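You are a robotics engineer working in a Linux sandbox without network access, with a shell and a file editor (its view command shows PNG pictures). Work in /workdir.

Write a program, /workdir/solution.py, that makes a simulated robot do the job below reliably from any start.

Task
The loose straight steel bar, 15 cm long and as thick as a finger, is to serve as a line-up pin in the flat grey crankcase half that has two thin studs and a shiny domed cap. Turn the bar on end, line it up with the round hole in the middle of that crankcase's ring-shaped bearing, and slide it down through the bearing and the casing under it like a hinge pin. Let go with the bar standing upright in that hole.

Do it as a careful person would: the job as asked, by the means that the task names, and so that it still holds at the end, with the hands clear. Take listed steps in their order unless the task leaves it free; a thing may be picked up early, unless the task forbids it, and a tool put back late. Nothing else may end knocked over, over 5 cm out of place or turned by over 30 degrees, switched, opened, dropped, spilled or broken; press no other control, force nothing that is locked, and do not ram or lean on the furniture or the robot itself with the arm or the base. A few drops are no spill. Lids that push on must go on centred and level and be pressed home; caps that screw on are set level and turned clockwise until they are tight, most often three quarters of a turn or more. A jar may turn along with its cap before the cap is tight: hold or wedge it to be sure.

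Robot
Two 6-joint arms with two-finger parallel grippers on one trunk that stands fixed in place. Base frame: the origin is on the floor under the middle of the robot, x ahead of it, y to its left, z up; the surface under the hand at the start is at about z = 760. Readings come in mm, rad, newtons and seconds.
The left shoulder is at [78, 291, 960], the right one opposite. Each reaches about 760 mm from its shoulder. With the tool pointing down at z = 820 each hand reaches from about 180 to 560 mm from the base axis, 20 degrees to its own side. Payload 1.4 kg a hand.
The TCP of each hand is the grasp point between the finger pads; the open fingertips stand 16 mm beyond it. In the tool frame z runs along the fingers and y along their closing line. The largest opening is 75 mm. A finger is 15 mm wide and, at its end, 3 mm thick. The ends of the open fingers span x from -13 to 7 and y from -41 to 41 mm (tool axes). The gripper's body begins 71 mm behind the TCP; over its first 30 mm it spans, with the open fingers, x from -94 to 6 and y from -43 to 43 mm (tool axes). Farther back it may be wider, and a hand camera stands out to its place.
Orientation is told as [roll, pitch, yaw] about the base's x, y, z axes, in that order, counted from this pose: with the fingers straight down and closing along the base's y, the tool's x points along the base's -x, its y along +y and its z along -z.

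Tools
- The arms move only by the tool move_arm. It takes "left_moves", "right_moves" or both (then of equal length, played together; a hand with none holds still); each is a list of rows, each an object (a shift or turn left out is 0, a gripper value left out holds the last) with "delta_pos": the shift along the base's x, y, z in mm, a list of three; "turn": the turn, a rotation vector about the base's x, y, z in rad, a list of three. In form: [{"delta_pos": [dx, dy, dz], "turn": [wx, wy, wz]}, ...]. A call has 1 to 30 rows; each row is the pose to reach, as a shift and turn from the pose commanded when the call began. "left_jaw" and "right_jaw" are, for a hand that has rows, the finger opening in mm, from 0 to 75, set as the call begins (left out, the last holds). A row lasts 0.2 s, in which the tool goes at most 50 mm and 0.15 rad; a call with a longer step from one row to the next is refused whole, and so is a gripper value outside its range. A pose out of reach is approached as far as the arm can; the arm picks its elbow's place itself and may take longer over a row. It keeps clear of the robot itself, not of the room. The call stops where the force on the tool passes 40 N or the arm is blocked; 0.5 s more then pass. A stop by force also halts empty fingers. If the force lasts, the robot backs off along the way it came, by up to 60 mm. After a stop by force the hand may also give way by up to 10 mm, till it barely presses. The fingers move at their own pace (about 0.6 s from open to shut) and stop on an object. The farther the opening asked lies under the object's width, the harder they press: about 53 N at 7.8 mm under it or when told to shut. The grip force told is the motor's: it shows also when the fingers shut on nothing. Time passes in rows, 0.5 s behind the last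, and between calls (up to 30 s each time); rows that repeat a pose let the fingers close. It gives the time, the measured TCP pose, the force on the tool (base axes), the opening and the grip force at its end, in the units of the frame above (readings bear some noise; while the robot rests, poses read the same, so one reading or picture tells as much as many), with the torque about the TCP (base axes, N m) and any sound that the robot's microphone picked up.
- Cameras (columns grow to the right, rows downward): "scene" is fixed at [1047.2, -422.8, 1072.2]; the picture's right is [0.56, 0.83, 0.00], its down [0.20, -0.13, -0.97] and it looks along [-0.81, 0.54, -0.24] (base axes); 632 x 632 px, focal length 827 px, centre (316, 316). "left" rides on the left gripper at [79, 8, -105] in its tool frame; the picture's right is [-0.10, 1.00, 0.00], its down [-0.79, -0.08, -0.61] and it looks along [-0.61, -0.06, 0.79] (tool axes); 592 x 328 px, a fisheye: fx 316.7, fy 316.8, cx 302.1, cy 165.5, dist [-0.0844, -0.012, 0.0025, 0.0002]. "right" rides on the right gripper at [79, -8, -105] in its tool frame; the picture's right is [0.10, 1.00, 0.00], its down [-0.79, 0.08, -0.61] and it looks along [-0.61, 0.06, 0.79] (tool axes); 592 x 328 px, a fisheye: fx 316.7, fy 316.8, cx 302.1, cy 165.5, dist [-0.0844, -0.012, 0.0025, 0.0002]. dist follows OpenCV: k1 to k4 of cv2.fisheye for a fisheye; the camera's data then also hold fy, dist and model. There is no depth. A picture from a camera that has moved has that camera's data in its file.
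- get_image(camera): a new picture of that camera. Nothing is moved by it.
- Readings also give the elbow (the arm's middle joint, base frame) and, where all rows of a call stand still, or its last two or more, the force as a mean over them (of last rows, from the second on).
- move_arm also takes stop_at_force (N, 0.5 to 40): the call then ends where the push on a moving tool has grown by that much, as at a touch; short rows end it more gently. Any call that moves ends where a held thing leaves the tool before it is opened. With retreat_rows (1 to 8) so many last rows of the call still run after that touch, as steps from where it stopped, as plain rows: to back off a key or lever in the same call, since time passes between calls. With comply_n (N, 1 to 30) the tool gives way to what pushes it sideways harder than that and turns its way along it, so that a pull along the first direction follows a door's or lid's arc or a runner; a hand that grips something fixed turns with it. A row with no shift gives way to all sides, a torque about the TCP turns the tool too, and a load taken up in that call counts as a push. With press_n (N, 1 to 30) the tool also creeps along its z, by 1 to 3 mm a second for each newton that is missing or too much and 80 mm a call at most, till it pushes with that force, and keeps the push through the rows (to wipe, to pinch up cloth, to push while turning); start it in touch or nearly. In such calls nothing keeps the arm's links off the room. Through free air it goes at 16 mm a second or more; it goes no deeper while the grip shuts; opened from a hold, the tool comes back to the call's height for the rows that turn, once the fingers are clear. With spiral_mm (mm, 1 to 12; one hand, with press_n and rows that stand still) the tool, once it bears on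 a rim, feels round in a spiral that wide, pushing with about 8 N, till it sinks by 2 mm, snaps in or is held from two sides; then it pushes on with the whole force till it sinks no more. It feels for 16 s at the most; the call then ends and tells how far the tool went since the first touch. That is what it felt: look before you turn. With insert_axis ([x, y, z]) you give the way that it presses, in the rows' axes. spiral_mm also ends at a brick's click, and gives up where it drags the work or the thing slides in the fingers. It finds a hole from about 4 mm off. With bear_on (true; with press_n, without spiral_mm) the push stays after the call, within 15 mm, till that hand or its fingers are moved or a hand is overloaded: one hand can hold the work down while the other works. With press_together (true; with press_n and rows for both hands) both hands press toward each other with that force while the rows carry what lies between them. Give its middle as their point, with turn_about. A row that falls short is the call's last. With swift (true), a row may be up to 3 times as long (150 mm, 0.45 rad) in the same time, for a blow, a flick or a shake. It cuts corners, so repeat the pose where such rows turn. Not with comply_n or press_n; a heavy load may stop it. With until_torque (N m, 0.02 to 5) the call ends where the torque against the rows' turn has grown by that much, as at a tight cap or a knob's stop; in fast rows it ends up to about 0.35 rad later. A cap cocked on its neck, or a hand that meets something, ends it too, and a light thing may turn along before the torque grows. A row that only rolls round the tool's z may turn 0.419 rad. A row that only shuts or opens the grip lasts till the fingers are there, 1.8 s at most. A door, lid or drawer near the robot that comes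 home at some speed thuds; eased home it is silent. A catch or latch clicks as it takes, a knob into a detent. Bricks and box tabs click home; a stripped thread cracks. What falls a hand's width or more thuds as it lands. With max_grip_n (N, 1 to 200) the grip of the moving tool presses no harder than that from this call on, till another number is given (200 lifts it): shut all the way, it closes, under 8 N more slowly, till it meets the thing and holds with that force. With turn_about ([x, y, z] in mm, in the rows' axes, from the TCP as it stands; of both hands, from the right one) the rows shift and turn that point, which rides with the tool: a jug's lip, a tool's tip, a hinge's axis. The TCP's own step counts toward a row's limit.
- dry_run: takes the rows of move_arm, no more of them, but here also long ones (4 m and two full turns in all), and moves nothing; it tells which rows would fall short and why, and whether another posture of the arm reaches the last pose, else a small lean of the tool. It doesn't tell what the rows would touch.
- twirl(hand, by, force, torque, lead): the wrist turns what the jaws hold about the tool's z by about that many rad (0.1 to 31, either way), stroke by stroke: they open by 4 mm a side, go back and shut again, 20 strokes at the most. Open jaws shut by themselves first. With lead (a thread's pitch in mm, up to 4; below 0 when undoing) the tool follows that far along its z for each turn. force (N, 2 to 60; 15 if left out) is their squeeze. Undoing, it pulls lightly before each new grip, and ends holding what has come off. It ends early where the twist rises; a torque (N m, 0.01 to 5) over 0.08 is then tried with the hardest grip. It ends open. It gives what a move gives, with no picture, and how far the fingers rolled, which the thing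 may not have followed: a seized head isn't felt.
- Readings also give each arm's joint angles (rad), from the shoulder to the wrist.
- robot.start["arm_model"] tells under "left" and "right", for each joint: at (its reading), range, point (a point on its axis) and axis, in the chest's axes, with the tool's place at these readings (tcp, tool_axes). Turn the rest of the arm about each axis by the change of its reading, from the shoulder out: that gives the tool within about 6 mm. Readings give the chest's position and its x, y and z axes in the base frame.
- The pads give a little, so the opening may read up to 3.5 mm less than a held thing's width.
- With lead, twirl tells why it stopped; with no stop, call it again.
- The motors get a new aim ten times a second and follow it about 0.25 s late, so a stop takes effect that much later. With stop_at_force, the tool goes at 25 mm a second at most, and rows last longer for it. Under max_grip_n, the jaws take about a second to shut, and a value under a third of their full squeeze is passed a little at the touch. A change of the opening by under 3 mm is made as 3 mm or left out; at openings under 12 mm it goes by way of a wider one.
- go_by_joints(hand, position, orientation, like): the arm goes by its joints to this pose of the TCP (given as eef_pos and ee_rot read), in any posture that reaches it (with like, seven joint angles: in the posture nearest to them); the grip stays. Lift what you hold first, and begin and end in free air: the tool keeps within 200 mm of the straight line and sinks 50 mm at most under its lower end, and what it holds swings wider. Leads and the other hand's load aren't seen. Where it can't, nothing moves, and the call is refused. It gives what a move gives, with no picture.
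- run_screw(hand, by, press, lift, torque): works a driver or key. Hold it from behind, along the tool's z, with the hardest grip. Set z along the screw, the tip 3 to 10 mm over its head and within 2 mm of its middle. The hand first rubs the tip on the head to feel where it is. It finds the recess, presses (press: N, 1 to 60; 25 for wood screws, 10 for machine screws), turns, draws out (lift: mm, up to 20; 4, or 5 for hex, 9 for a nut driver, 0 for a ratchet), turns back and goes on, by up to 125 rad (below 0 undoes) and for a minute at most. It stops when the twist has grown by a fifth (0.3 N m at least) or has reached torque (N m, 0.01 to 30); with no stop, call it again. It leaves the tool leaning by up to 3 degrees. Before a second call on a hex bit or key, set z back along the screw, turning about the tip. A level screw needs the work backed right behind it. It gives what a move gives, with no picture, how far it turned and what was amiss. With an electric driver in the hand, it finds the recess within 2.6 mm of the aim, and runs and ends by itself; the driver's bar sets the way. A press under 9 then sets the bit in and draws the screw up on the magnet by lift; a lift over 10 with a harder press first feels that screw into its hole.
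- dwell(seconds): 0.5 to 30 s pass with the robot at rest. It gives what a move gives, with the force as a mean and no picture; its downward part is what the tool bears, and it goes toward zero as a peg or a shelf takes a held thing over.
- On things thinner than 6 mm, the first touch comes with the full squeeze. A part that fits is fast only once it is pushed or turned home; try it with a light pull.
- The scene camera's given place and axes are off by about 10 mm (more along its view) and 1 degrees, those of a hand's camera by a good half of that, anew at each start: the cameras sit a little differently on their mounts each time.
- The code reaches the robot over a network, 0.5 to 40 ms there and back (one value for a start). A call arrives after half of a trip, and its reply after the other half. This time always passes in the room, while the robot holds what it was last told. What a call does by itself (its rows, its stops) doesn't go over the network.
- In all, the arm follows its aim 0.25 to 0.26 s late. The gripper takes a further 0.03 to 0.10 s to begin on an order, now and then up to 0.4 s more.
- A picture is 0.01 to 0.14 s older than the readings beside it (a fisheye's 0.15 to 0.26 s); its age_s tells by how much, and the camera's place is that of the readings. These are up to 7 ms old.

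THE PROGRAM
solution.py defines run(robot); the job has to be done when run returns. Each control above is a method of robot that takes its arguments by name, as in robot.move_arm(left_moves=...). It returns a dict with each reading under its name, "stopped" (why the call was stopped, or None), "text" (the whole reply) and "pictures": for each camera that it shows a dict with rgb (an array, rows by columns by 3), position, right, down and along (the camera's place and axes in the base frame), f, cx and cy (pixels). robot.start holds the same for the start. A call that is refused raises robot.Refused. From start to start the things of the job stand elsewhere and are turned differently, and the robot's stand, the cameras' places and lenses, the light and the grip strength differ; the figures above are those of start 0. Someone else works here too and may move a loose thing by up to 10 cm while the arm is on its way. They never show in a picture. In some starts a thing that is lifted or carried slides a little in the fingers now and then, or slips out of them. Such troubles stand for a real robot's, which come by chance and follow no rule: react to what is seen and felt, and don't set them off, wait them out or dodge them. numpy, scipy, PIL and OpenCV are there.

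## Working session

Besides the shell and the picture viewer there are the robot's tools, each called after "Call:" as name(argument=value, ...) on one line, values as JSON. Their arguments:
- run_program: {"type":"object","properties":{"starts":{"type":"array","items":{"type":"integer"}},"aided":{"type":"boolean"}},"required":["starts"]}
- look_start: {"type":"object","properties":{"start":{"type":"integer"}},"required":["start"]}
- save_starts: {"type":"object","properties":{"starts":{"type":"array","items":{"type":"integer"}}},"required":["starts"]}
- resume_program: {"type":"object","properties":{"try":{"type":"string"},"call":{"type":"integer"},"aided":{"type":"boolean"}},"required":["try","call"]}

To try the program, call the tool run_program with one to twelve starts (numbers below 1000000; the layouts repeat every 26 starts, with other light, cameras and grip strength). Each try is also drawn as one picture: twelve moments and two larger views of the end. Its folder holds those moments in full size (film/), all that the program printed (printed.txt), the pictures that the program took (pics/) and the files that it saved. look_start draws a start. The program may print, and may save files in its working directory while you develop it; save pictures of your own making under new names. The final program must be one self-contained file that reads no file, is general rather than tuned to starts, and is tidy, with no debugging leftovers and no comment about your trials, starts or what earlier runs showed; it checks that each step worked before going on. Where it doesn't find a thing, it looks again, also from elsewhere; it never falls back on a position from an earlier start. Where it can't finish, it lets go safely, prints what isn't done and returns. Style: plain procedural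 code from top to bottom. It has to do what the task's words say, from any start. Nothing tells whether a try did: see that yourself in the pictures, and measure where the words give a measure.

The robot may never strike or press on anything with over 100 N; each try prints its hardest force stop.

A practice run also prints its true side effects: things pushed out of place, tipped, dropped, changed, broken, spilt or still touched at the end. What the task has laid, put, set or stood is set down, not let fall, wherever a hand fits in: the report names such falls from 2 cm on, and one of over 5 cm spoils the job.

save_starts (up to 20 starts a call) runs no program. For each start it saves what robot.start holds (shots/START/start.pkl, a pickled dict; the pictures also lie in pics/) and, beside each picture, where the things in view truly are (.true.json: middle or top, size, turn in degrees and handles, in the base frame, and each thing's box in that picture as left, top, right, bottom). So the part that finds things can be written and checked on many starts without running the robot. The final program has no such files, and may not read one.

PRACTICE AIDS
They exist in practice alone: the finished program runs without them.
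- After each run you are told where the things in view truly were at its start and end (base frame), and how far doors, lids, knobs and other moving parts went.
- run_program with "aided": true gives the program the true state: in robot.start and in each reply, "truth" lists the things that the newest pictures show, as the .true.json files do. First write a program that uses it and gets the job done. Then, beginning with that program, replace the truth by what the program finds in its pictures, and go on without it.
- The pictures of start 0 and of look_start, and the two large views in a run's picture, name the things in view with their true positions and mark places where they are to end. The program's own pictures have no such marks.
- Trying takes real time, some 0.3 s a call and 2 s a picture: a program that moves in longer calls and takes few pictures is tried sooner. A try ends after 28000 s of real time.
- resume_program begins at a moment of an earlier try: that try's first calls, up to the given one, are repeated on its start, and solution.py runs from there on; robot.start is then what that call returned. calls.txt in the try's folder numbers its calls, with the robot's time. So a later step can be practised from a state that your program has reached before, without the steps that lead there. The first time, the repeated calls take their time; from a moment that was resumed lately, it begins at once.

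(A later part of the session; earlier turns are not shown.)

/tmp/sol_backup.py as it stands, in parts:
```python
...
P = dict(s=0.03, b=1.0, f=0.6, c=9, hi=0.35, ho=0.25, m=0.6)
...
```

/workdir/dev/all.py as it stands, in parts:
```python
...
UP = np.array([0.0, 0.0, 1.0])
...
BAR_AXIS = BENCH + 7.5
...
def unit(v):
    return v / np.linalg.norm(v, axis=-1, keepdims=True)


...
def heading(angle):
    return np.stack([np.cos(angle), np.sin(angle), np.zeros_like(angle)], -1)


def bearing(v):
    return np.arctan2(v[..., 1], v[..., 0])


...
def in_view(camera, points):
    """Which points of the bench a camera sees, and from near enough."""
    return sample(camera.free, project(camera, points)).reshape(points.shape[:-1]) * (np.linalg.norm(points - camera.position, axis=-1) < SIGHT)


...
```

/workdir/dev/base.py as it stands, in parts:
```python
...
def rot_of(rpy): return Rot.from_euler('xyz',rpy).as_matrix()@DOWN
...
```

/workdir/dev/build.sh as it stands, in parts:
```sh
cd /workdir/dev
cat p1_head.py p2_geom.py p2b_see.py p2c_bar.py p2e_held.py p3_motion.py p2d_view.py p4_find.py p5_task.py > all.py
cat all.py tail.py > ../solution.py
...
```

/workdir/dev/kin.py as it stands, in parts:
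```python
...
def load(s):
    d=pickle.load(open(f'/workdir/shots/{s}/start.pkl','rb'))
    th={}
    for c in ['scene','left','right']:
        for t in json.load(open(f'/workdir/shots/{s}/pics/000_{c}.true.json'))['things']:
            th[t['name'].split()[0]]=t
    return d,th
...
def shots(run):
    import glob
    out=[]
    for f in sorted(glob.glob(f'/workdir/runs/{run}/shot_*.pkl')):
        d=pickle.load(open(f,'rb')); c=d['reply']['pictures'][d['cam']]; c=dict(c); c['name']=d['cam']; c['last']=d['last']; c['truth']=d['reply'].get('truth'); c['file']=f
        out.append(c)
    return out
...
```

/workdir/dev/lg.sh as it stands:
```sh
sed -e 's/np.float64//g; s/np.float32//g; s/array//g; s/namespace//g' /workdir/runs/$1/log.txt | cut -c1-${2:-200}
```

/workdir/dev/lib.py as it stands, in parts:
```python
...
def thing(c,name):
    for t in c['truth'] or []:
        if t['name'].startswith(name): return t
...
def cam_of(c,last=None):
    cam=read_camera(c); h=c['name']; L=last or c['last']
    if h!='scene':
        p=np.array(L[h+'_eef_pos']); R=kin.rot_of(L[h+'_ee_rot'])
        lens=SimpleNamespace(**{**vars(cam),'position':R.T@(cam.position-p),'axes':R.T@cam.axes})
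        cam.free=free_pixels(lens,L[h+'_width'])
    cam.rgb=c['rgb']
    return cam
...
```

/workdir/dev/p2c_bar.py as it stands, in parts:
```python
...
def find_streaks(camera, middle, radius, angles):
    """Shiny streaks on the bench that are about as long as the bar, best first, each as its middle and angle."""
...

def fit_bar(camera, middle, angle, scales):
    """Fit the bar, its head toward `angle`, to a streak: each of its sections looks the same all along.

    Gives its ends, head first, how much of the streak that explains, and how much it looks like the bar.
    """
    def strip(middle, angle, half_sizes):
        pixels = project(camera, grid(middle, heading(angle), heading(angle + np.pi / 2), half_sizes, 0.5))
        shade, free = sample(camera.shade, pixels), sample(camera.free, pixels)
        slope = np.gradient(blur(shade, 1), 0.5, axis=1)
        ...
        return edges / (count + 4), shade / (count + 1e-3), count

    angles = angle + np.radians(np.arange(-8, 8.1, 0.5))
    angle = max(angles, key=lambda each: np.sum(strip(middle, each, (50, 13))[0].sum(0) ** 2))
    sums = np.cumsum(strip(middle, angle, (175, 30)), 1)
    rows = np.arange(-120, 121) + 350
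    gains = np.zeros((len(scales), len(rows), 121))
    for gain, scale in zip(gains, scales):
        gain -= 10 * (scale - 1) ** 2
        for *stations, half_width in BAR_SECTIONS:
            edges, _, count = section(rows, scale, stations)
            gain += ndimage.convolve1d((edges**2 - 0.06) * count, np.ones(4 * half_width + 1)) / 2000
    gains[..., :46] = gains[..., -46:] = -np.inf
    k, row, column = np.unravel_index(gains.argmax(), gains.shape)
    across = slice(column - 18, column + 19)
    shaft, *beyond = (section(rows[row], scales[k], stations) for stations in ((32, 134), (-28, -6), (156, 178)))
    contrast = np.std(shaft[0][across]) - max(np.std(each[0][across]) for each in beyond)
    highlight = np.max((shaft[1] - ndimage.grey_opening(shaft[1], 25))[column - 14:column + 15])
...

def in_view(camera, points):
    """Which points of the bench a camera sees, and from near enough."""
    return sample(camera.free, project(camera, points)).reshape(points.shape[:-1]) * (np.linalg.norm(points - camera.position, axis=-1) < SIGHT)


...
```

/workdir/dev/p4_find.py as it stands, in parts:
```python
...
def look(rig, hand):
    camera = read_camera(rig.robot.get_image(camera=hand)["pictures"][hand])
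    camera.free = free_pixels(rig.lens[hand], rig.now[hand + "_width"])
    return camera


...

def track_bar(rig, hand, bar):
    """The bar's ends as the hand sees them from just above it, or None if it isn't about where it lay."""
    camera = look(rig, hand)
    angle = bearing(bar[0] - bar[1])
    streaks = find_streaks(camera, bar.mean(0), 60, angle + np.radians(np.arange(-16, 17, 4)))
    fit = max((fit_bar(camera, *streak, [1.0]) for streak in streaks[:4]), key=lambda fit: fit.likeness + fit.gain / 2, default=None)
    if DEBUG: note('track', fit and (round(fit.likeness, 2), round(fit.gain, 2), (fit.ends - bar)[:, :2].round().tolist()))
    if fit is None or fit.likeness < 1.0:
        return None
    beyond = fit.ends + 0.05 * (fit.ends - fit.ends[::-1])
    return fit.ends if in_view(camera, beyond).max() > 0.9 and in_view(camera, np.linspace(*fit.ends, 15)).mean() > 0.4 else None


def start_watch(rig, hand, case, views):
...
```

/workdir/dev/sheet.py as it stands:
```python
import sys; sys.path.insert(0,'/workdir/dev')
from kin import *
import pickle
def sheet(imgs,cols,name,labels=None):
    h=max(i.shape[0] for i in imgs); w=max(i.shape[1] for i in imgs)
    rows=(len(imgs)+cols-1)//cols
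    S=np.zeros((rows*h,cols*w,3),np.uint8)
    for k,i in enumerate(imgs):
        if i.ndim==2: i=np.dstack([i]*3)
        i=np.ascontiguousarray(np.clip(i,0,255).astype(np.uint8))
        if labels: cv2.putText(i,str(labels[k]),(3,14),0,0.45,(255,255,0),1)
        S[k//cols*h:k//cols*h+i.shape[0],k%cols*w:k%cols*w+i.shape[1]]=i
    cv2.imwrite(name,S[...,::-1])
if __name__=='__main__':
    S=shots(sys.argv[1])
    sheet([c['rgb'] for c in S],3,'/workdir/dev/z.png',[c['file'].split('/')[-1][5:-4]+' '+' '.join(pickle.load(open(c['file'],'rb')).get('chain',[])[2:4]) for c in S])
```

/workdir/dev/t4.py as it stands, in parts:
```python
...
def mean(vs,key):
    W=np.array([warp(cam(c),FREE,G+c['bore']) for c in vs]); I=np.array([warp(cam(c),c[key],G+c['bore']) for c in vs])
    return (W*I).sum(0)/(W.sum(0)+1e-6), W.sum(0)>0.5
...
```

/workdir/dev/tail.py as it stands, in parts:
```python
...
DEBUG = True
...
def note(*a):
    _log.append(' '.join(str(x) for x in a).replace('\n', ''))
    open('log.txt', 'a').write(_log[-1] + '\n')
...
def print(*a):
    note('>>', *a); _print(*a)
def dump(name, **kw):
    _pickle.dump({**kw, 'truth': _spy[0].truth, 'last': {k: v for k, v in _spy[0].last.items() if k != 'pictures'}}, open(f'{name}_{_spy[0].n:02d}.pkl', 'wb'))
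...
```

Call:
run_program(starts=[8,12,19,20,0,15], aided=true)

```text
start 8: the program ran to its end; ended at 164 s after 95 calls; force stops 0; side effects: none; picture: runs/016_start8/film.png
truly, at the start (base frame, mm): extension bar middle [389.0, 29.0, 769.0], turned -152.0 degrees; stator seat on the outer side of the flywheel side top [657.0, -57.0, 777.0], turned -90.0 degrees; domed hub cap middle [652.0, -162.0, 798.0], turned -90.0 degrees; flywheel side crankcase middle [630.0, -100.0, 789.0], turned -90.0 degrees; gear cluster middle [680.0, 200.0, 805.0], turned -90.0 degrees; steel strap middle [727.0, -169.0, 819.0], turned -45.0 degrees
truly, at the end (base frame, mm): extension bar middle [657.0, -53.0, 835.0], turned 157.0 degrees; spark plug middle [400.0, 700.0, 810.0], turned -70.0 degrees; cylinder head middle [400.0, 700.0, 782.0], turned -70.0 degrees; domed hub cap middle [652.0, -162.0, 798.0], turned -90.0 degrees; gear cluster middle [680.0, 200.0, 805.0], turned -90.0 degrees
truly, parts that move: selector wheel turns from -36 (shut) to 36 (open) degrees: 0 at the start, 0 to 0 on the way, 0 at the end; roller lever turns from 0 (shut) to 18 (open) degrees: 0.1 at the start, 0.1 to 0.1 on the way, 0.1 at the end
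Over the bore: 10.2 mm off its middle, leaning 2.2 degrees.
Over the bore: 1.8 mm off its middle, leaning 0.5 degrees.
Let go: the bar's head is 3.4 mm from the middle of the bore's bottom; it leans 9.3 degrees.
Over the bore: 8.5 mm off its middle, leaning 3.0 degrees.
Over the bore: 1.2 mm off its middle, leaning 1.5 degrees.
Let go: the bar's head is 2.0 mm from the middle of the bore's bottom; it leans 0.0 degrees.
Done: the bar stands upright in the bore.
cpu 15 t 164.3 pics 18

start 12: the program ran to its end; ended at 164 s after 97 calls; force stops 0; side effects: none; picture: runs/016_start12/film.png
truly, at the start (base frame, mm): extension bar middle [349.0, 73.0, 769.0], turned 65.0 degrees; stator seat on the outer side of the flywheel side top [657.0, -57.0, 777.0], turned -90.0 degrees; gear cluster middle [680.0, 200.0, 805.0], turned -90.0 degrees; domed hub cap middle [652.0, -162.0, 798.0], turned -90.0 degrees; flywheel side crankcase middle [630.0, -100.0, 789.0], turned -90.0 degrees
truly, at the end (base frame, mm): extension bar middle [658.0, -55.0, 835.0], turned 154.0 degrees; stator seat on the outer side of the flywheel side top [657.0, -57.0, 777.0], turned -90.0 degrees; spark plug middle [400.0, 700.0, 810.0], turned -70.0 degrees; cylinder head middle [400.0, 700.0, 782.0], turned -70.0 degrees; domed hub cap middle [652.0, -162.0, 798.0], turned -90.0 degrees; gear cluster middle [680.0, 200.0, 805.0], turned -90.0 degrees
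truly, parts that move: selector wheel turns from -36 (shut) to 36 (open) degrees: 0 at the start, 0 to 0 on the way, 0 at the end; lever roller turns from 0 (shut) to 360 (open) degrees: 0.1 at the start, 0.1 to 0.1 on the way, 0.1 at the end; roller lever turns from 0 (shut) to 18 (open) degrees: 0.1 at the start, 0.1 to 0.1 on the way, 0.1 at the end
Over the bore: 27.6 mm off its middle, leaning 6.1 degrees.
Over the bore: 1.7 mm off its middle, leaning 0.3 degrees.
Let go: the bar's head is 16.1 mm from the middle of the bore's bottom; it leans 29.7 degrees.
Over the bore: 1.3 mm off its middle, leaning 7.6 degrees.
Over the bore: 2.1 mm off its middle, leaning 0.8 degrees.
Let go: the bar's head is 6.4 mm from the middle of the bore's bottom; it leans 2.2 degrees.
Done: the bar stands upright in the bore.
cpu 15 t 163.7 pics 19

start 19: the program ran to its end; ended at 186 s after 105 calls; force stops 0; side effects: none; picture: runs/016_start19/film.png
truly, at the start (base frame, mm): extension bar middle [305.0, 31.0, 769.0], turned 13.0 degrees; stator seat on the outer side of the flywheel side top [607.0, -107.0, 777.0], turned -90.0 degrees; domed hub cap middle [602.0, -212.0, 798.0], turned -90.0 degrees; gear cluster middle [630.0, 150.0, 805.0], turned -90.0 degrees; flywheel side crankcase middle [580.0, -150.0, 789.0], turned -90.0 degrees; steel strap middle [677.0, -219.0, 819.0], turned -45.0 degrees
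truly, at the end (base frame, mm): extension bar middle [606.0, -107.0, 835.0], turned 133.0 degrees; domed hub cap middle [602.0, -212.0, 798.0], turned -90.0 degrees; gear cluster middle [630.0, 150.0, 805.0], turned -90.0 degrees; steel strap middle [677.0, -219.0, 819.0], turned -45.0 degrees; flywheel side crankcase middle [580.0, -150.0, 789.0], turned -90.0 degrees
truly, parts that move: selector wheel turns from -36 (shut) to 36 (open) degrees: 0 at the start, 0 to 0 on the way, 0 at the end; roller lever turns from 0 (shut) to 18 (open) degrees: 0.1 at the start, 0.1 to 0.1 on the way, 0.1 at the end
The bar isn't in the hand; looking for it again.
Over the bore: 10.5 mm off its middle, leaning 5.2 degrees.
Over the bore: 1.6 mm off its middle, leaning 0.2 degrees.
Let go: the bar's head is 15.0 mm from the middle of the bore's bottom; it leans 29.2 degrees.
Over the bore: 3.0 mm off its middle, leaning 1.2 degrees.
Let go: the bar's head is 1.2 mm from the middle of the bore's bottom; it leans 1.9 degrees.
Done: the bar stands upright in the bore.
cpu 17 t 186.4 pics 20

start 20: the program ran to its end; ended at 174 s after 101 calls; force stops 0; side effects: none; picture: runs/016_start20/film.png
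truly, at the start (base frame, mm): extension bar middle [276.0, 89.0, 769.0], turned -98.0 degrees; stator seat on the outer side of the flywheel side top [607.0, -57.0, 777.0], turned -90.0 degrees; gear cluster middle [630.0, 200.0, 805.0], turned -90.0 degrees; domed hub cap middle [602.0, -162.0, 798.0], turned -90.0 degrees; flywheel side crankcase middle [580.0, -100.0, 789.0], turned -90.0 degrees
truly, at the end (base frame, mm): extension bar middle [610.0, -54.0, 835.0], turned 136.0 degrees; domed hub cap middle [602.0, -162.0, 798.0], turned -90.0 degrees; gear cluster middle [630.0, 200.0, 805.0], turned -90.0 degrees; steel strap middle [677.0, -169.0, 819.0], turned -45.0 degrees
truly, parts that move: selector wheel turns from -36 (shut) to 36 (open) degrees: 0 at the start, 0 to 0 on the way, 0 at the end; roller lever turns from 0 (shut) to 18 (open) degrees: 0.1 at the start, 0.1 to 0.1 on the way, 0.1 at the end
The bar isn't in the hand; looking for it again.
Over the bore: 16.8 mm off its middle, leaning 5.0 degrees.
Over the bore: 2.1 mm off its middle, leaning 0.1 degrees.
Let go: the bar's head is 14.9 mm from the middle of the bore's bottom; it leans 30.2 degrees.
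Over the bore: 2.6 mm off its middle, leaning 1.1 degrees.
Let go: the bar's head is 12.5 mm from the middle of the bore's bottom; it leans 0.0 degrees.
Done: the bar stands upright in the bore.
cpu 16 t 174.0 pics 19

start 0: the program ran to its end; ended at 173 s after 98 calls; force stops 0; side effects: none; picture: runs/016_start0/film.png
truly, at the start (base frame, mm): extension bar middle [360.0, 18.0, 769.0], turned 149.0 degrees; stator seat on the outer side of the flywheel side top [657.0, -7.0, 777.0], turned -90.0 degrees; domed hub cap middle [652.0, -112.0, 798.0], turned -90.0 degrees; gear cluster middle [680.0, 250.0, 805.0], turned -90.0 degrees
truly, at the end (base frame, mm): extension bar middle [659.0, -7.0, 835.0], turned -164.0 degrees; stator seat on the outer side of the flywheel side top [658.0, -7.0, 777.0], turned -90.0 degrees; gear cluster middle [680.0, 250.0, 805.0], turned -90.0 degrees
truly, parts that move: selector wheel turns from -36 (shut) to 36 (open) degrees: 0 at the start, 0 to 0 on the way, 0 at the end; lever roller turns from 0 (shut) to 360 (open) degrees: 0.1 at the start, 0.1 to 0.1 on the way, 0.1 at the end; roller lever turns from 0 (shut) to 18 (open) degrees: 0.1 at the start, 0.1 to 0.1 on the way, 0.1 at the end
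Over the bore: 17.3 mm off its middle, leaning 4.3 degrees.
Over the bore: 0.7 mm off its middle, leaning 0.2 degrees.
Let go: the bar's head is 13.5 mm from the middle of the bore's bottom; it leans 28.6 degrees.
Over the bore: 8.1 mm off its middle, leaning 4.4 degrees.
Over the bore: 3.0 mm off its middle, leaning 0.5 degrees.
Let go: the bar's head is 2.1 mm from the middle of the bore's bottom; it leans 1.0 degrees.
Done: the bar stands upright in the bore.
cpu 15 t 173.3 pics 19

start 15: the program ran to its end; ended at 385 s after 228 calls; force stops 0; side effects: none; picture: runs/016_start15/film.png
truly, at the start (base frame, mm): extension bar middle [417.0, 72.0, 769.0], turned -166.0 degrees; stator seat on the outer side of the flywheel side top [707.0, -107.0, 777.0], turned -90.0 degrees; domed hub cap middle [702.0, -212.0, 798.0], turned -90.0 degrees
truly, at the end (base frame, mm): extension bar middle [709.0, -106.0, 835.0], turned 143.0 degrees; stator seat on the outer side of the flywheel side top [707.0, -107.0, 777.0], turned -90.0 degrees
truly, parts that move: selector wheel turns from -36 (shut) to 36 (open) degrees: 0 at the start, 0 to 0 on the way, 0 at the end; roller lever turns from 0 (shut) to 18 (open) degrees: 0.1 at the start, 0.1 to 0.1 on the way, 0.1 at the end
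The bar isn't in the hand; looking for it again.
The bar isn't in the hand; looking for it again.
The bar isn't in the hand; looking for it again.
The bar isn't in the hand; looking for it again.
The bar isn't in the hand; looking for it again.
Laying the bar so that it can be taken by its thin end.
Over the bore: 0.8 mm off its middle, leaning 1.2 degrees.
Over the bore: 1.7 mm off its middle, leaning 0.6 degrees.
Let go: the bar's head is 6.5 mm from the middle of the bore's bottom; it leans 10.2 degrees.
Over the bore: 9.2 mm off its middle, leaning 3.5 degrees.
Over the bore: 2.8 mm off its middle, leaning 0.1 degrees.
Let go: the bar's head is 5.9 mm from the middle of the bore's bottom; it leans 2.6 degrees.
Done: the bar stands upright in the bore.
cpu 38 t 384.6 pics 48
```

```bash
cd /workdir; sh dev/lg.sh 016_start15 200 | grep -v '^fit\|^look\|^tri\|^watch' | sed -n '1,/Laying/p' | grep -v '^  |' | head -70; sh dev/lg.sh 016_start20 200 | tail -12
```

```text
  # shot 1 right ['look_at', 'find_case', 'stand_bar'] [([417.0, 72.0, 769.0], -166.0, 2, [760.0, 779.0])]
case 0.7 (bore=([ 717.09, -103.9 ,  760.  ]), yaw=(-0.00016376449298499226))
  # shot 2 left ['look_at', 'find_bar', 'stand_bar'] [([417.0, 72.0, 769.0], -166.0, 2, [760.0, 779.0])]
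far left [400. 100.] [((3.06), (0.23), ([423.83,  69.59])), ((0.24), (0.01), ([715.92, 209.27]))]
  # shot 3 left ['look_at', 'confirm_bar', 'find_bar'] [([417.0, 72.0, 769.0], -166.0, 2, [760.0, 779.0])]
close [((2.96), (0.24), ([420.41,  63.03]), (-166.0)), ((0.01), (0.0), ([435.37,   8.99]), (-0.0))]
(hand='right', station=66.0, facing=-1, slant=-0.4, tip=0, opening=55.0, merit=0.39000000000000007) [[394.06  53.86 767.5 ] [420.11 -93.86 767.5 ]]
  # shot 4 right ['track_bar', 'hover', 'stand_bar'] [([421.0, 9.0, 770.0], -179.0, 29, [757.0, 782.0])]
track ((1.4), (0.8), [[2.0, -0.0], [2.0, -0.0]])
>> The bar isn't in the hand; looking for it again.
  # shot 5 left ['look_at', 'find_bar', 'stand_bar'] [([421.0, 2.0, 769.0], -179.0, 12, [758.0, 780.0])]
far left [420.41  63.03] [((2.96), (0.26), ([429. ,   2.5])), ((0.76), (0.06), ([487.75,   3.49]))]
  # shot 6 left ['look_at', 'confirm_bar', 'find_bar'] [([421.0, 2.0, 769.0], -179.0, 12, [758.0, 780.0])]
close [((2.53), (0.19), ([420.74,  -4.12]), (-179.0)), ((0.71), (0.14), ([350.32,  86.6 ]), (88.0))]
(hand='right', station=66.0, facing=-1, slant=-0.2, tip=0, opening=55.0, merit=(0.42000000000000004)) [[394.06  53.86 767.5 ] [420.11 -93.86 767.5 ]]
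  # shot 7 right ['track_bar', 'hover', 'stand_bar'] [([421.0, 2.0, 769.0], -179.0, 12, [758.0, 780.0])]
track ((1.75), (1.05), [[-38.0, 9.0], [-38.0, 10.0]])
  # shot 8 right ['track_bar', 'hover', 'stand_bar'] [([421.0, 2.0, 769.0], -179.0, 12, [758.0, 780.0])]
track ((1.48), (1.08), [[25.0, -1.0], [25.0, 2.0]])
  # shot 9 right ['track_bar', 'hover', 'stand_bar'] [([421.0, 2.0, 769.0], -179.0, 12, [758.0, 780.0])]
track ((1.42), (0.95), [[-33.0, -1.0], [-33.0, -1.0]])
  # shot 10 right ['track_bar', 'hover', 'stand_bar'] [([421.0, 2.0, 769.0], -179.0, 12, [758.0, 780.0])]
track ((0.99), (1.07), [[46.0, 0.0], [46.0, 0.0]])
>> The bar isn't in the hand; looking for it again.
  # shot 11 left ['look_at', 'find_bar', 'stand_bar'] [([421.0, 2.0, 769.0], -179.0, 12, [758.0, 780.0])]
far left [420.74  -4.12] [((2.68), (0.22), ([425.76,   0.6 ])), ((0.24), (0.01), ([657.05, 200.32]))]
  # shot 12 left ['look_at', 'confirm_bar', 'find_bar'] [([421.0, 2.0, 769.0], -179.0, 12, [758.0, 780.0])]
close [((2.59), (0.24), ([420.86,  -4.65]), (-179.0)), ((1.47), (0.01), ([427.76, -85.61]), (180.0))]
(hand='right', station=66.0, facing=-1, slant=-0.2, tip=0, opening=55.0, merit=(0.42000000000000004)) [[394.06  53.86 767.5 ] [420.11 -93.86 767.5 ]]
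  # shot 13 right ['track_bar', 'hover', 'stand_bar'] [([421.0, 2.0, 769.0], -179.0, 12, [758.0, 780.0])]
track ((1.9), (1.09), [[-42.0, 9.0], [-42.0, 10.0]])
  # shot 14 right ['track_bar', 'hover', 'stand_bar'] [([421.0, 2.0, 769.0], -179.0, 12, [758.0, 780.0])]
track ((1.18), (1.07), [[40.0, -2.0], [40.0, 2.0]])
  # shot 15 right ['track_bar', 'hover', 'stand_bar'] [([421.0, 2.0, 769.0], -179.0, 12, [758.0, 780.0])]
track ((1.69), (0.97), [[-40.0, -0.0], [-40.0, -0.0]])
  # shot 16 right ['track_bar', 'hover', 'stand_bar'] [([421.0, 2.0, 769.0], -179.0, 12, [758.0, 780.0])]
track ((1.03), (1.02), [[42.0, 0.0], [42.0, 0.0]])
>> The bar isn't in the hand; looking for it again.
  # shot 17 left ['look_at', 'find_bar', 'stand_bar'] [([421.0, 2.0, 769.0], -179.0, 12, [758.0, 780.0])]
far left [420.86  -4.65] [((2.71), (0.22), ([426.67,   0.78])), ((0.45), (0.04), ([476.67,   1.37]))]
  # shot 18 left ['look_at', 'confirm_bar', 'find_bar'] [([421.0, 2.0, 769.0], -179.0, 12, [758.0, 780.0])]
close [((2.58), (0.22), ([421.28,  -4.69]), (-179.0)), ((1.5), (0.02), ([427.94, -82.73]), (-180.0))]
(hand='right', station=95, facing=-1, slant=0, tip=0, opening=55.0, merit=0.37750000000000006) [[394.06  53.86 767.5 ] [420.11 -93.86 767.5 ]]
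  # shot 19 right ['track_bar', 'hover', 'stand_bar'] [([421.0, 2.0, 769.0], -179.0, 12, [758.0, 780.0])]
track ((1.67), (1.55), [[-39.0, 9.0], [-39.0, 12.0]])
  # shot 20 right ['track_bar', 'hover', 'stand_bar'] [([421.0, 2.0, 769.0], -179.0, 12, [758.0, 780.0])]
track ((1.26), (0.91), [[22.0, -0.0], [22.0, -0.0]])
  # shot 21 right ['track_bar', 'hover', 'stand_bar'] [([421.0, 2.0, 769.0], -179.0, 12, [758.0, 780.0])]
track ((1.08), (1.17), [[16.0, -3.0], [16.0, -1.0]])
  # shot 22 right ['track_bar', 'hover', 'stand_bar'] [([421.0, 2.0, 769.0], -179.0, 12, [758.0, 780.0])]
track ((1.57), (1.41), [[-33.0, 1.0], [-33.0, 1.0]])
>> The bar isn't in the hand; looking for it again.
  # shot 23 left ['look_at', 'find_bar', 'stand_bar'] [([421.0, 2.0, 769.0], -179.0, 12, [758.0, 780.0])]
far left [421.28  -4.69] [((2.79), (0.21), ([425.77,   0.77])), ((0.42), (0.02), ([350.71,  61.78]))]
  # shot 24 left ['look_at', 'confirm_bar', 'find_bar'] [([421.0, 2.0, 769.0], -179.0, 12, [758.0, 780.0])]
close [((2.57), (0.26), ([421.37,  -4.48]), (-179.0)), ((1.15), (0.31), ([351.88,  -4.43]), (178.0))]
(hand='left', station=66.0, facing=-1, slant=-0.4, tip=0, opening=55.0, merit=0.39000000000000007) [[ 484.59 -124.95  767.5 ] [ 409.59    4.95  767.5 ]]
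  # shot 25 left ['track_bar', 'hover', 'stand_bar'] [([421.0, 2.0, 769.0], -179.0, 12, [758.0, 780.0])]
track ((0.83), (0.88), [[41.0, 3.0], [41.0, 3.0]])
>> The bar isn't in the hand; looking for it again.
  # shot 26 left ['look_at', 'find_bar', 'stand_bar'] [([421.0, 2.0, 769.0], -179.0, 12, [758.0, 780.0])]
far left [421.37  -4.48] [((1.5), (0.06), ([425.98,  -6.54])), ((0.47), (0.06), ([491.63, -10.06]))]
  # shot 27 left ['look_at', 'confirm_bar', 'find_bar'] [([421.0, 2.0, 769.0], -179.0, 12, [758.0, 780.0])]
close [((1.84), (0.08), ([418.17,   8.26]), (-178.0)), ((0.75), (0.02), ([444.34, -67.1 ]), (-179.0))]
  # shot 28 left ['look_at', 'confirm_bar', 'find_bar'] [([421.0, 2.0, 769.0], -179.0, 12, [758.0, 780.0])]
close [((1.16), (0.02), ([419.17,   6.86]), (0.0)), ((0.28), (0.01), ([345.61,  25.11]), (-89.0))]
  # shot 29 right ['look_at', 'confirm_bar', 'find_bar'] [([421.0, 2.0, 769.0], -179.0, 12, [758.0, 780.0])]
close [((1.67), (0.08), ([409.28,   1.87]), (-179.0)), ((0.28), (0.02), ([438.29, -77.46]), (-1.0))]
(hand='left', station=66.0, facing=-1, slant=-0.4, tip=0, opening=55.0, merit=0.39000000000000007) [[ 484.59 -124.95  767.5 ] [ 409.59    4.95  767.5 ]]
  # shot 30 left ['track_bar', 'hover', 'stand_bar'] [([421.0, 2.0, 769.0], -179.0, 12, [758.0, 780.0])]
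  # shot 18 right ['measure_bar', 'set_in_bore', 'stand_bar'] [([610.0, -54.0, 835.0], 136.0, 92, [759.0, 910.0])]
fit 0.76
  | 99 166.8 r 17 d[77.4, -68.0, -8.0] 61.0 p[517.1, -240.3, 922.4] F[-5.5, -0.8, -1.3] w0.0 38.2  
  # shot 19 right ['measure_bar', 'set_in_bore', 'stand_bar'] [([610.0, -54.0, 835.0], 136.0, 92, [759.0, 910.0])]
fit 0.8
tri 50 [0.32 0.3 ] [15  0] 13 [0. 0.]
tri 20 [0.36 0.33] [  0 -13] -1 [0. 0.]
tri 8 [0.37 0.34] [  1 -12] 0 [0. 0.]
final [[  3.25   0.93  12.  ] [  3.25   0.93 162.  ]]
>> Let go: the bar's head is 12.5 mm from the middle of the bore's bottom; it leans 0.0 degrees.
  | 101 174.0 r 26 d[-228.0, -109.0, 30.6] 131.9 p[293.5, -348.3, 949.8] F[3.3, 0.4, 1.1] w0.0 38.2  
>> Done: the bar stands upright in the bore.
```

```bash
cd /workdir/dev; cat kin.py | tail -22; python3 - <<'E'
from lib import *
S=kin.shots('016_start15')
sheet([S[k-1]['rgb'] for k in (4,6,7,8,9,25)],2,'z.png',[4,6,7,8,9,25])
E
```

```text
    return d,th
def project(c,P):
    v=(np.asarray(P,float)-c['position'])@np.array([c['right'],c['down'],c['along']]).T
    r=np.hypot(v[...,0],v[...,1])+1e-9
    if 'dist' in c:
        t=np.arctan2(r,v[...,2]); k=c['dist']
        s=t*(1+k[0]*t**2+k[1]*t**4+k[2]*t**6+k[3]*t**8)/r
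    else: s=1/v[...,2]
    return np.stack([c['cx']+c['f']*s*v[...,0],c['cy']+c.get('fy',c['f'])*s*v[...,1]],-1)
def shots(run):
    import glob
    out=[]
    for f in sorted(glob.glob(f'/workdir/runs/{run}/shot_*.pkl')):
        d=pickle.load(open(f,'rb')); c=d['reply']['pictures'][d['cam']]; c=dict(c); c['name']=d['cam']; c['last']=d['last']; c['truth']=d['reply'].get('truth'); c['file']=f
        out.append(c)
    return out
def rectify(c,centre,half,res,img=None):
    n=int(2*half/res); g=(np.arange(n)-(n-1)/2)*res
    X,Y=np.meshgrid(-g,-g,indexing='ij')
    P=np.stack([X+centre[0],Y+centre[1],np.full_like(X,centre[2])],-1)
    uv=project(c,P).astype(np.float32)
    return cv2.remap(c['rgb'] if img is None else img,uv[...,0],uv[...,1],cv2.INTER_CUBIC)
```

View /workdir/dev/z.png

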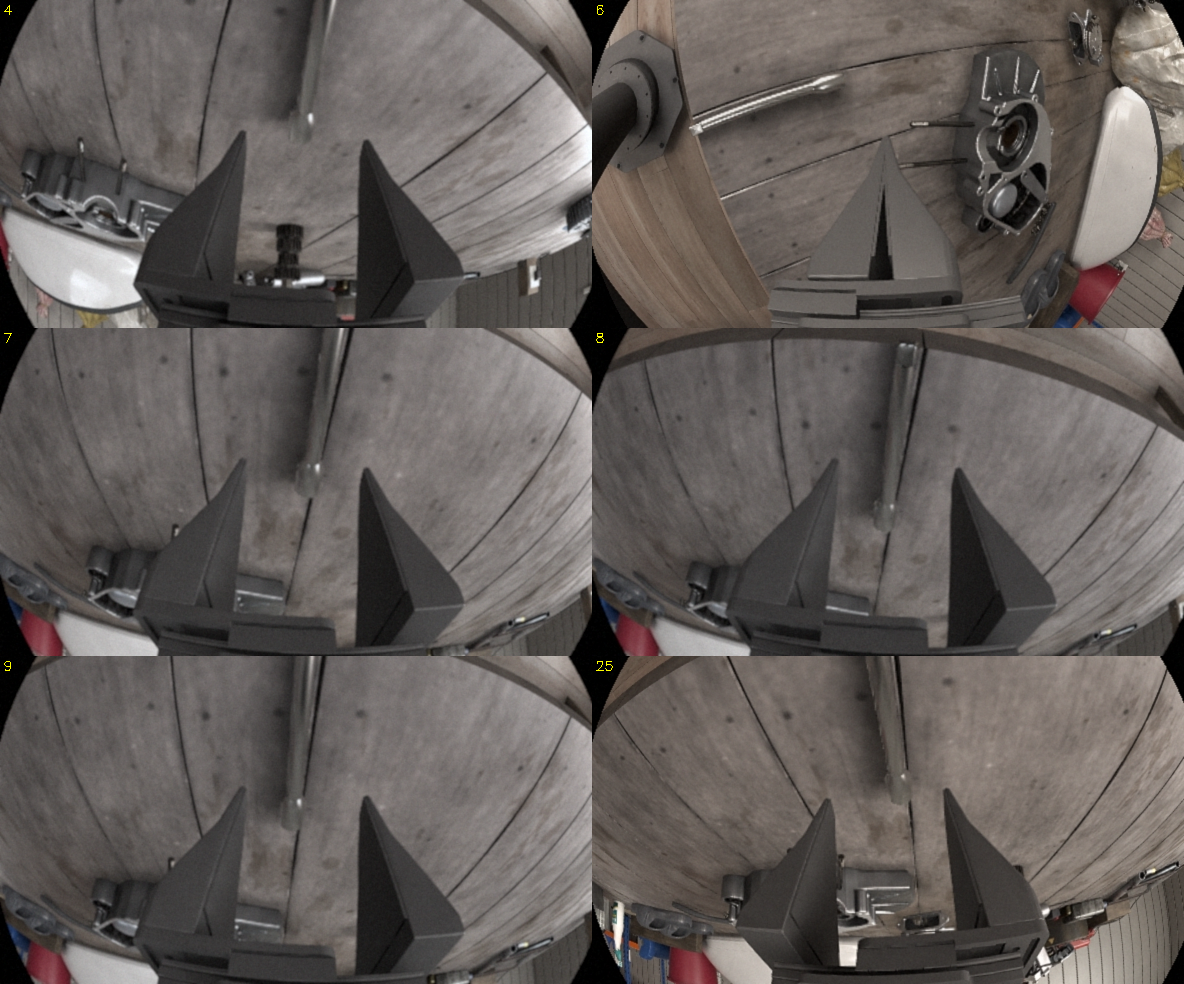

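```bash
cd /workdir/dev; cat mkdata2.py; cat > mktrack.py <<'E'
from lib import *
out=[]
for r in sorted(glob.glob('/workdir/runs/0*')):
    run=r.split('/')[-1]
    for f in sorted(glob.glob(r+'/shot_*.pkl')):
        d=pickle.load(open(f,'rb'))
        if 'track_bar' not in d.get('chain',[]): continue
        c=dict(d['reply']['pictures'][d['cam']]); c.update(name=d['cam'],last=d['last'],truth=d['reply'].get('truth'),file=f)
        b=thing(c,'ext')
        if not b: continue
        cam=cam_of(c); del cam.rgb; cam.shade=cam.shade.astype(np.float16); cam.free=cam.free.astype(np.uint8)
        ax=-heading(np.radians(b['yaw'])); ends=np.array(b['centre'][:2]+[BAR_AXIS])+np.outer([75,-75],ax)
        h=c['name']; p=np.array(d['last'][h+'_eef_pos']); R=kin.rot_of(d['last'][h+'_ee_rot'])
        out.append(dict(f=f[14:],cam=cam,ends=ends,p=p,R=R))
pickle.dump(out,open('track.pkl','wb')); print(len(out))
E
python3 mktrack.py
cat > t38.py <<'E'
from lib import *
import lib
P.clear(); P.update(eval('dict(%s)'%(sys.argv[1] if len(sys.argv)>1 else '')))
exec(open('p4_find.py').read(),vars(lib)); L=[]; lib.note=lambda *a:L.append(a)
if len(sys.argv)>2: exec(open(sys.argv[2]).read(),vars(lib))
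D=pickle.load(open('track.pkl','rb')); rng=np.random.default_rng(1); E=[]; none=0
for d in D:
    cam=d['cam']; cam.shade=cam.shade.astype(np.float32); cam.free=cam.free.astype(np.float32)
    ends=d['ends']; ax=unit(ends[0]-ends[1]); sd=np.cross(UP,ax); loc=(ends.mean(0)-d['p'])
    noise=rng.normal(0,8,2)
    if abs(loc@sd)>40: continue
    prior=ends+(noise[0]+P.get('off',0)*rng.choice([-1,1]))*ax+noise[1]*sd
    lib.look=lambda rig,hand:cam; L.clear()
    e=lib.track_bar(None,None,prior); facing=int(np.sign(d['R'][:,0]@ax)); vis=in_view(cam,ends+np.outer([8,-8],ax))
    if e is None: none+=1; P.get('q') or print(d['f'],'facing',facing,vis,'NONE',L[-1][1] and L[-1][1][:2]); continue
    m=e.mean(0)-ends.mean(0); E.append([m@ax,m@sd,facing])
    if abs(m@ax)>20 or abs(m@sd)>16: P.get('q') or print(d['f'],'facing',facing,vis,np.round([m@ax,m@sd]),L[-1][1][:2])
E=np.array(E)
for f in (1,-1): e=E[E[:,2]==f]; print('facing',f,len(e),'mean',e[:,:2].mean(0),'std',e[:,:2].std(0),'bad',(abs(e[:,0])>22).sum())
print('none',none)
E
python3 t38.py
```

```text
from lib import *
out=[]
for run in sorted(glob.glob('/workdir/runs/*')):
    if run.split('/')[-1]<'009': continue
    S=kin.shots(run.split('/')[-1]); bore=None
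    for c in S:
        if bore is None: bore=bore_of(c)
    for c in S:
        ch=chain(c); b=thing(c,'ext')
        kind='hover' if 'track_bar' in ch else 'close' if 'inspect' in ch else 'search' if 'find_bar' in ch else 'case' if 'find_case' in ch else None
        if kind is None or b is None or c['name']=='scene': continue
        cam=cam_of(c); del cam.rgb
        cam.shade=cam.shade.astype(np.float16); cam.free=cam.free.astype(np.uint8)
        out.append(dict(kind=kind,cam=cam,rgb=c['rgb'],name=c['file'][14:-4].replace('_start','s').replace('/shot',''),mid=np.array(b['centre'])*[1,1,0]+BAR_AXIS*UP,ang=np.radians(b['yaw']+180),bore=bore))
pickle.dump(out,open('bench2.pkl','wb'))
from collections import Counter; print(Counter(o['kind'] for o in out))
181
008_start0/shot_04_right.pkl facing 1 [0. 1.] NONE (np.float64(1.38), np.float64(0.21))
008_start18/shot_04_right.pkl facing 1 [0. 1.] [-24.   8.] (np.float32(2.33), np.float64(2.19))
008_start23/shot_13_left.pkl facing 1 [0. 1.] [-12. -20.] (np.float32(2.46), np.float64(2.04))
010_start33/shot_06_left.pkl facing -1 [1. 0.] [28. -7.] (np.float32(2.14), np.float64(2.41))
013_start15/shot_04_right.pkl facing -1 [1. 0.] [-25.   0.] (np.float32(1.54), np.float64(1.12))
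013_start16/shot_04_left.pkl facing -1 [1. 1.] [-32.  -5.] (np.float32(1.81), np.float64(1.05))
013_start25/shot_04_left.pkl facing 1 [0. 1.] [-31.   3.] (np.float32(1.77), np.float64(0.76))
013_start7/shot_04_right.pkl facing 1 [0. 1.] NONE (np.float64(1.43), np.float64(0.4))
016_start15/shot_07_right.pkl facing -1 [1. 0.] [-37.   4.] (np.float32(1.74), np.float64(1.06))
016_start15/shot_10_right.pkl facing -1 [1. 1.] NONE (np.float32(0.95), np.float64(0.98))
016_start15/shot_13_right.pkl facing -1 [1. 0.] [-42.   5.] (np.float32(1.9), np.float64(1.09))
016_start15/shot_15_right.pkl facing -1 [1. 0.] [-42.   4.] (np.float32(1.68), np.float64(0.97))
016_start15/shot_19_right.pkl facing -1 [1. 0.] [-38.   4.] (np.float32(1.67), np.float64(1.56))
016_start15/shot_22_right.pkl facing -1 [1. 0.] [-32.   3.] (np.float32(1.58), np.float64(1.42))
016_start15/shot_25_left.pkl facing -1 [1. 0.] NONE (np.float32(0.8), np.float64(0.85))
016_start15/shot_30_left.pkl facing -1 [1. 0.] [-21.  -6.] (np.float32(1.6), np.float64(0.82))
016_start19/shot_08_left.pkl facing 1 [0. 1.] [28. -4.] (np.float32(1.75), np.float64(1.15))
facing 1 121 mean [-1.  -0.2] std [9.3 7.6] bad 3
facing -1 40 mean [-3.8  0.6] std [17.1  4. ] bad 8
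none 4
```

```bash
cd /workdir/dev; python3 - <<'E'
s=open('p2c_bar.py').read()
a=s.index('def fit_bar'); b=s.index('def in_view')
f=s[a:b].replace('def fit_bar(camera, middle, angle, scales):','def fit_bar(camera, middle, angle, scales, pull=0.0):').replace("        gain -= 10 * (scale - 1) ** 2\n","        gain -= 10 * (scale - 1) ** 2 + pull * np.minimum(((rows[:, None] - 350) / P.get('sg',60)) ** 2, 1)\n")
t='''
def track_bar(rig, hand, bar):
    camera = look(rig, hand)
    angle = bearing(bar[0] - bar[1])
    streaks = find_streaks(camera, bar.mean(0), 60, angle + np.radians(np.arange(-16, 17, 4)))
    fits = [fit_bar(camera, place + heading(way) * ((bar.mean(0) - place) @ heading(way)), way, [1.0], P.get('pull',.3)) for place, way in streaks[:4]]
    fit = max(fits, key=lambda fit: fit.likeness + fit.gain / 2, default=None)
    if DEBUG: note('track', fit and (round(fit.likeness, 2), round(fit.gain, 2), (fit.ends - bar)[:, :2].round().tolist()))
    if fit is None or fit.likeness < P.get('lk',1.0):
        return None
    beyond = fit.ends + 0.05 * (fit.ends - fit.ends[::-1])
    return fit.ends if in_view(camera, beyond).max() > 0.9 and in_view(camera, np.linspace(*fit.ends, 15)).mean() > 0.4 else None
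'''
open('v4.py','w').write(f+t)
E
r(){ (python3 t38.py "$1" $3 > o1.txt &  python3 t38.py "$2" $3 > o2.txt; wait); echo "== $1"; tail -${4:-3} o1.txt; echo "== $2"; tail -${4:-3} o2.txt; }
r "pull=.15" "pull=.3" v4.py 14; r "pull=.15,off=45" "pull=.3,off=45" v4.py;  r "pull=0,off=45" "pull=.5" v4.py
```

```text
== pull=.15
010_start33/shot_06_left.pkl facing -1 [1. 0.] [23. -6.] (np.float32(2.16), np.float64(2.37))
013_start16/shot_04_left.pkl facing -1 [1. 1.] [-32.  -5.] (np.float32(1.78), np.float64(0.86))
013_start25/shot_04_left.pkl facing 1 [0. 1.] [-31.   3.] (np.float32(1.77), np.float64(0.68))
013_start7/shot_04_right.pkl facing 1 [0. 1.] NONE (np.float64(1.39), np.float64(0.38))
016_start15/shot_07_right.pkl facing -1 [1. 0.] [-36.   4.] (np.float32(1.73), np.float64(0.91))
016_start15/shot_10_right.pkl facing -1 [1. 1.] NONE (np.float32(0.94), np.float64(0.98))
016_start15/shot_13_right.pkl facing -1 [1. 0.] [-31.   5.] (np.float32(1.88), np.float64(0.96))
016_start15/shot_15_right.pkl facing -1 [1. 0.] [-42.   4.] (np.float32(1.66), np.float64(0.8))
016_start15/shot_19_right.pkl facing -1 [1. 0.] [-33.   4.] (np.float32(1.62), np.float64(1.5))
016_start15/shot_22_right.pkl facing -1 [1. 0.] [-31.   3.] (np.float32(1.58), np.float64(1.25))
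016_start15/shot_25_left.pkl facing -1 [1. 0.] NONE (np.float32(0.8), np.float64(0.7))
facing 1 121 mean [-1.1 -0.2] std [8.2 7.6] bad 2
facing -1 40 mean [-3.5  0.7] std [15.1  4. ] bad 7
none 4
== pull=.3
008_start0/shot_04_right.pkl facing 1 [0. 1.] NONE (np.float64(1.57), np.float64(0.26))
008_start23/shot_13_left.pkl facing 1 [0. 1.] [-12. -20.] (np.float32(2.46), np.float64(1.96))
010_start33/shot_06_left.pkl facing -1 [1. 0.] [23. -6.] (np.float32(2.15), np.float64(2.33))
013_start25/shot_04_left.pkl facing 1 [0. 1.] NONE (np.float32(1.57), np.float64(0.64))
013_start7/shot_04_right.pkl facing 1 [0. 1.] NONE (np.float64(1.39), np.float64(0.38))
016_start15/shot_07_right.pkl facing -1 [1. 0.] NONE (np.float32(0.93), np.float64(0.8))
016_start15/shot_10_right.pkl facing -1 [1. 1.] NONE (np.float32(0.94), np.float64(0.98))
016_start15/shot_13_right.pkl facing -1 [1. 0.] [-30.   5.] (np.float32(1.91), np.float64(0.89))
016_start15/shot_15_right.pkl facing -1 [1. 0.] NONE (np.float32(1.0), np.float64(0.78))
016_start15/shot_19_right.pkl facing -1 [1. 0.] [-32.   4.] (np.float32(1.63), np.float64(1.47))
016_start15/shot_25_left.pkl facing -1 [1. 0.] NONE (np.float32(0.97), np.float64(0.64))
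facing 1 120 mean [-0.9 -0.3] std [7.  7.6] bad 0
facing -1 38 mean [-1.2  0.6] std [10.6  4.1] bad 3
none 7
== pull=.15,off=45
facing 1 119 mean [-1.5 -0.4] std [11.8  7.6] bad 9
facing -1 37 mean [0.3 0.6] std [19.7  4.1] bad 9
none 9
== pull=.3,off=45
facing 1 112 mean [-1.5 -0.3] std [14.2  7.6] bad 15
facing -1 35 mean [-0.2  0.5] std [25.1  4.3] bad 13
none 18
== pull=0,off=45
facing 1 119 mean [-0.9 -0.4] std [8.7 7.6] bad 3
facing -1 39 mean [-1.7  0.7] std [17.   4.1] bad 7
none 7
== pull=.5
facing 1 120 mean [-0.8 -0.3] std [6.3 7.6] bad 0
facing -1 39 mean [-0.3  0.5] std [8.1 4.1] bad 1
none 6
```

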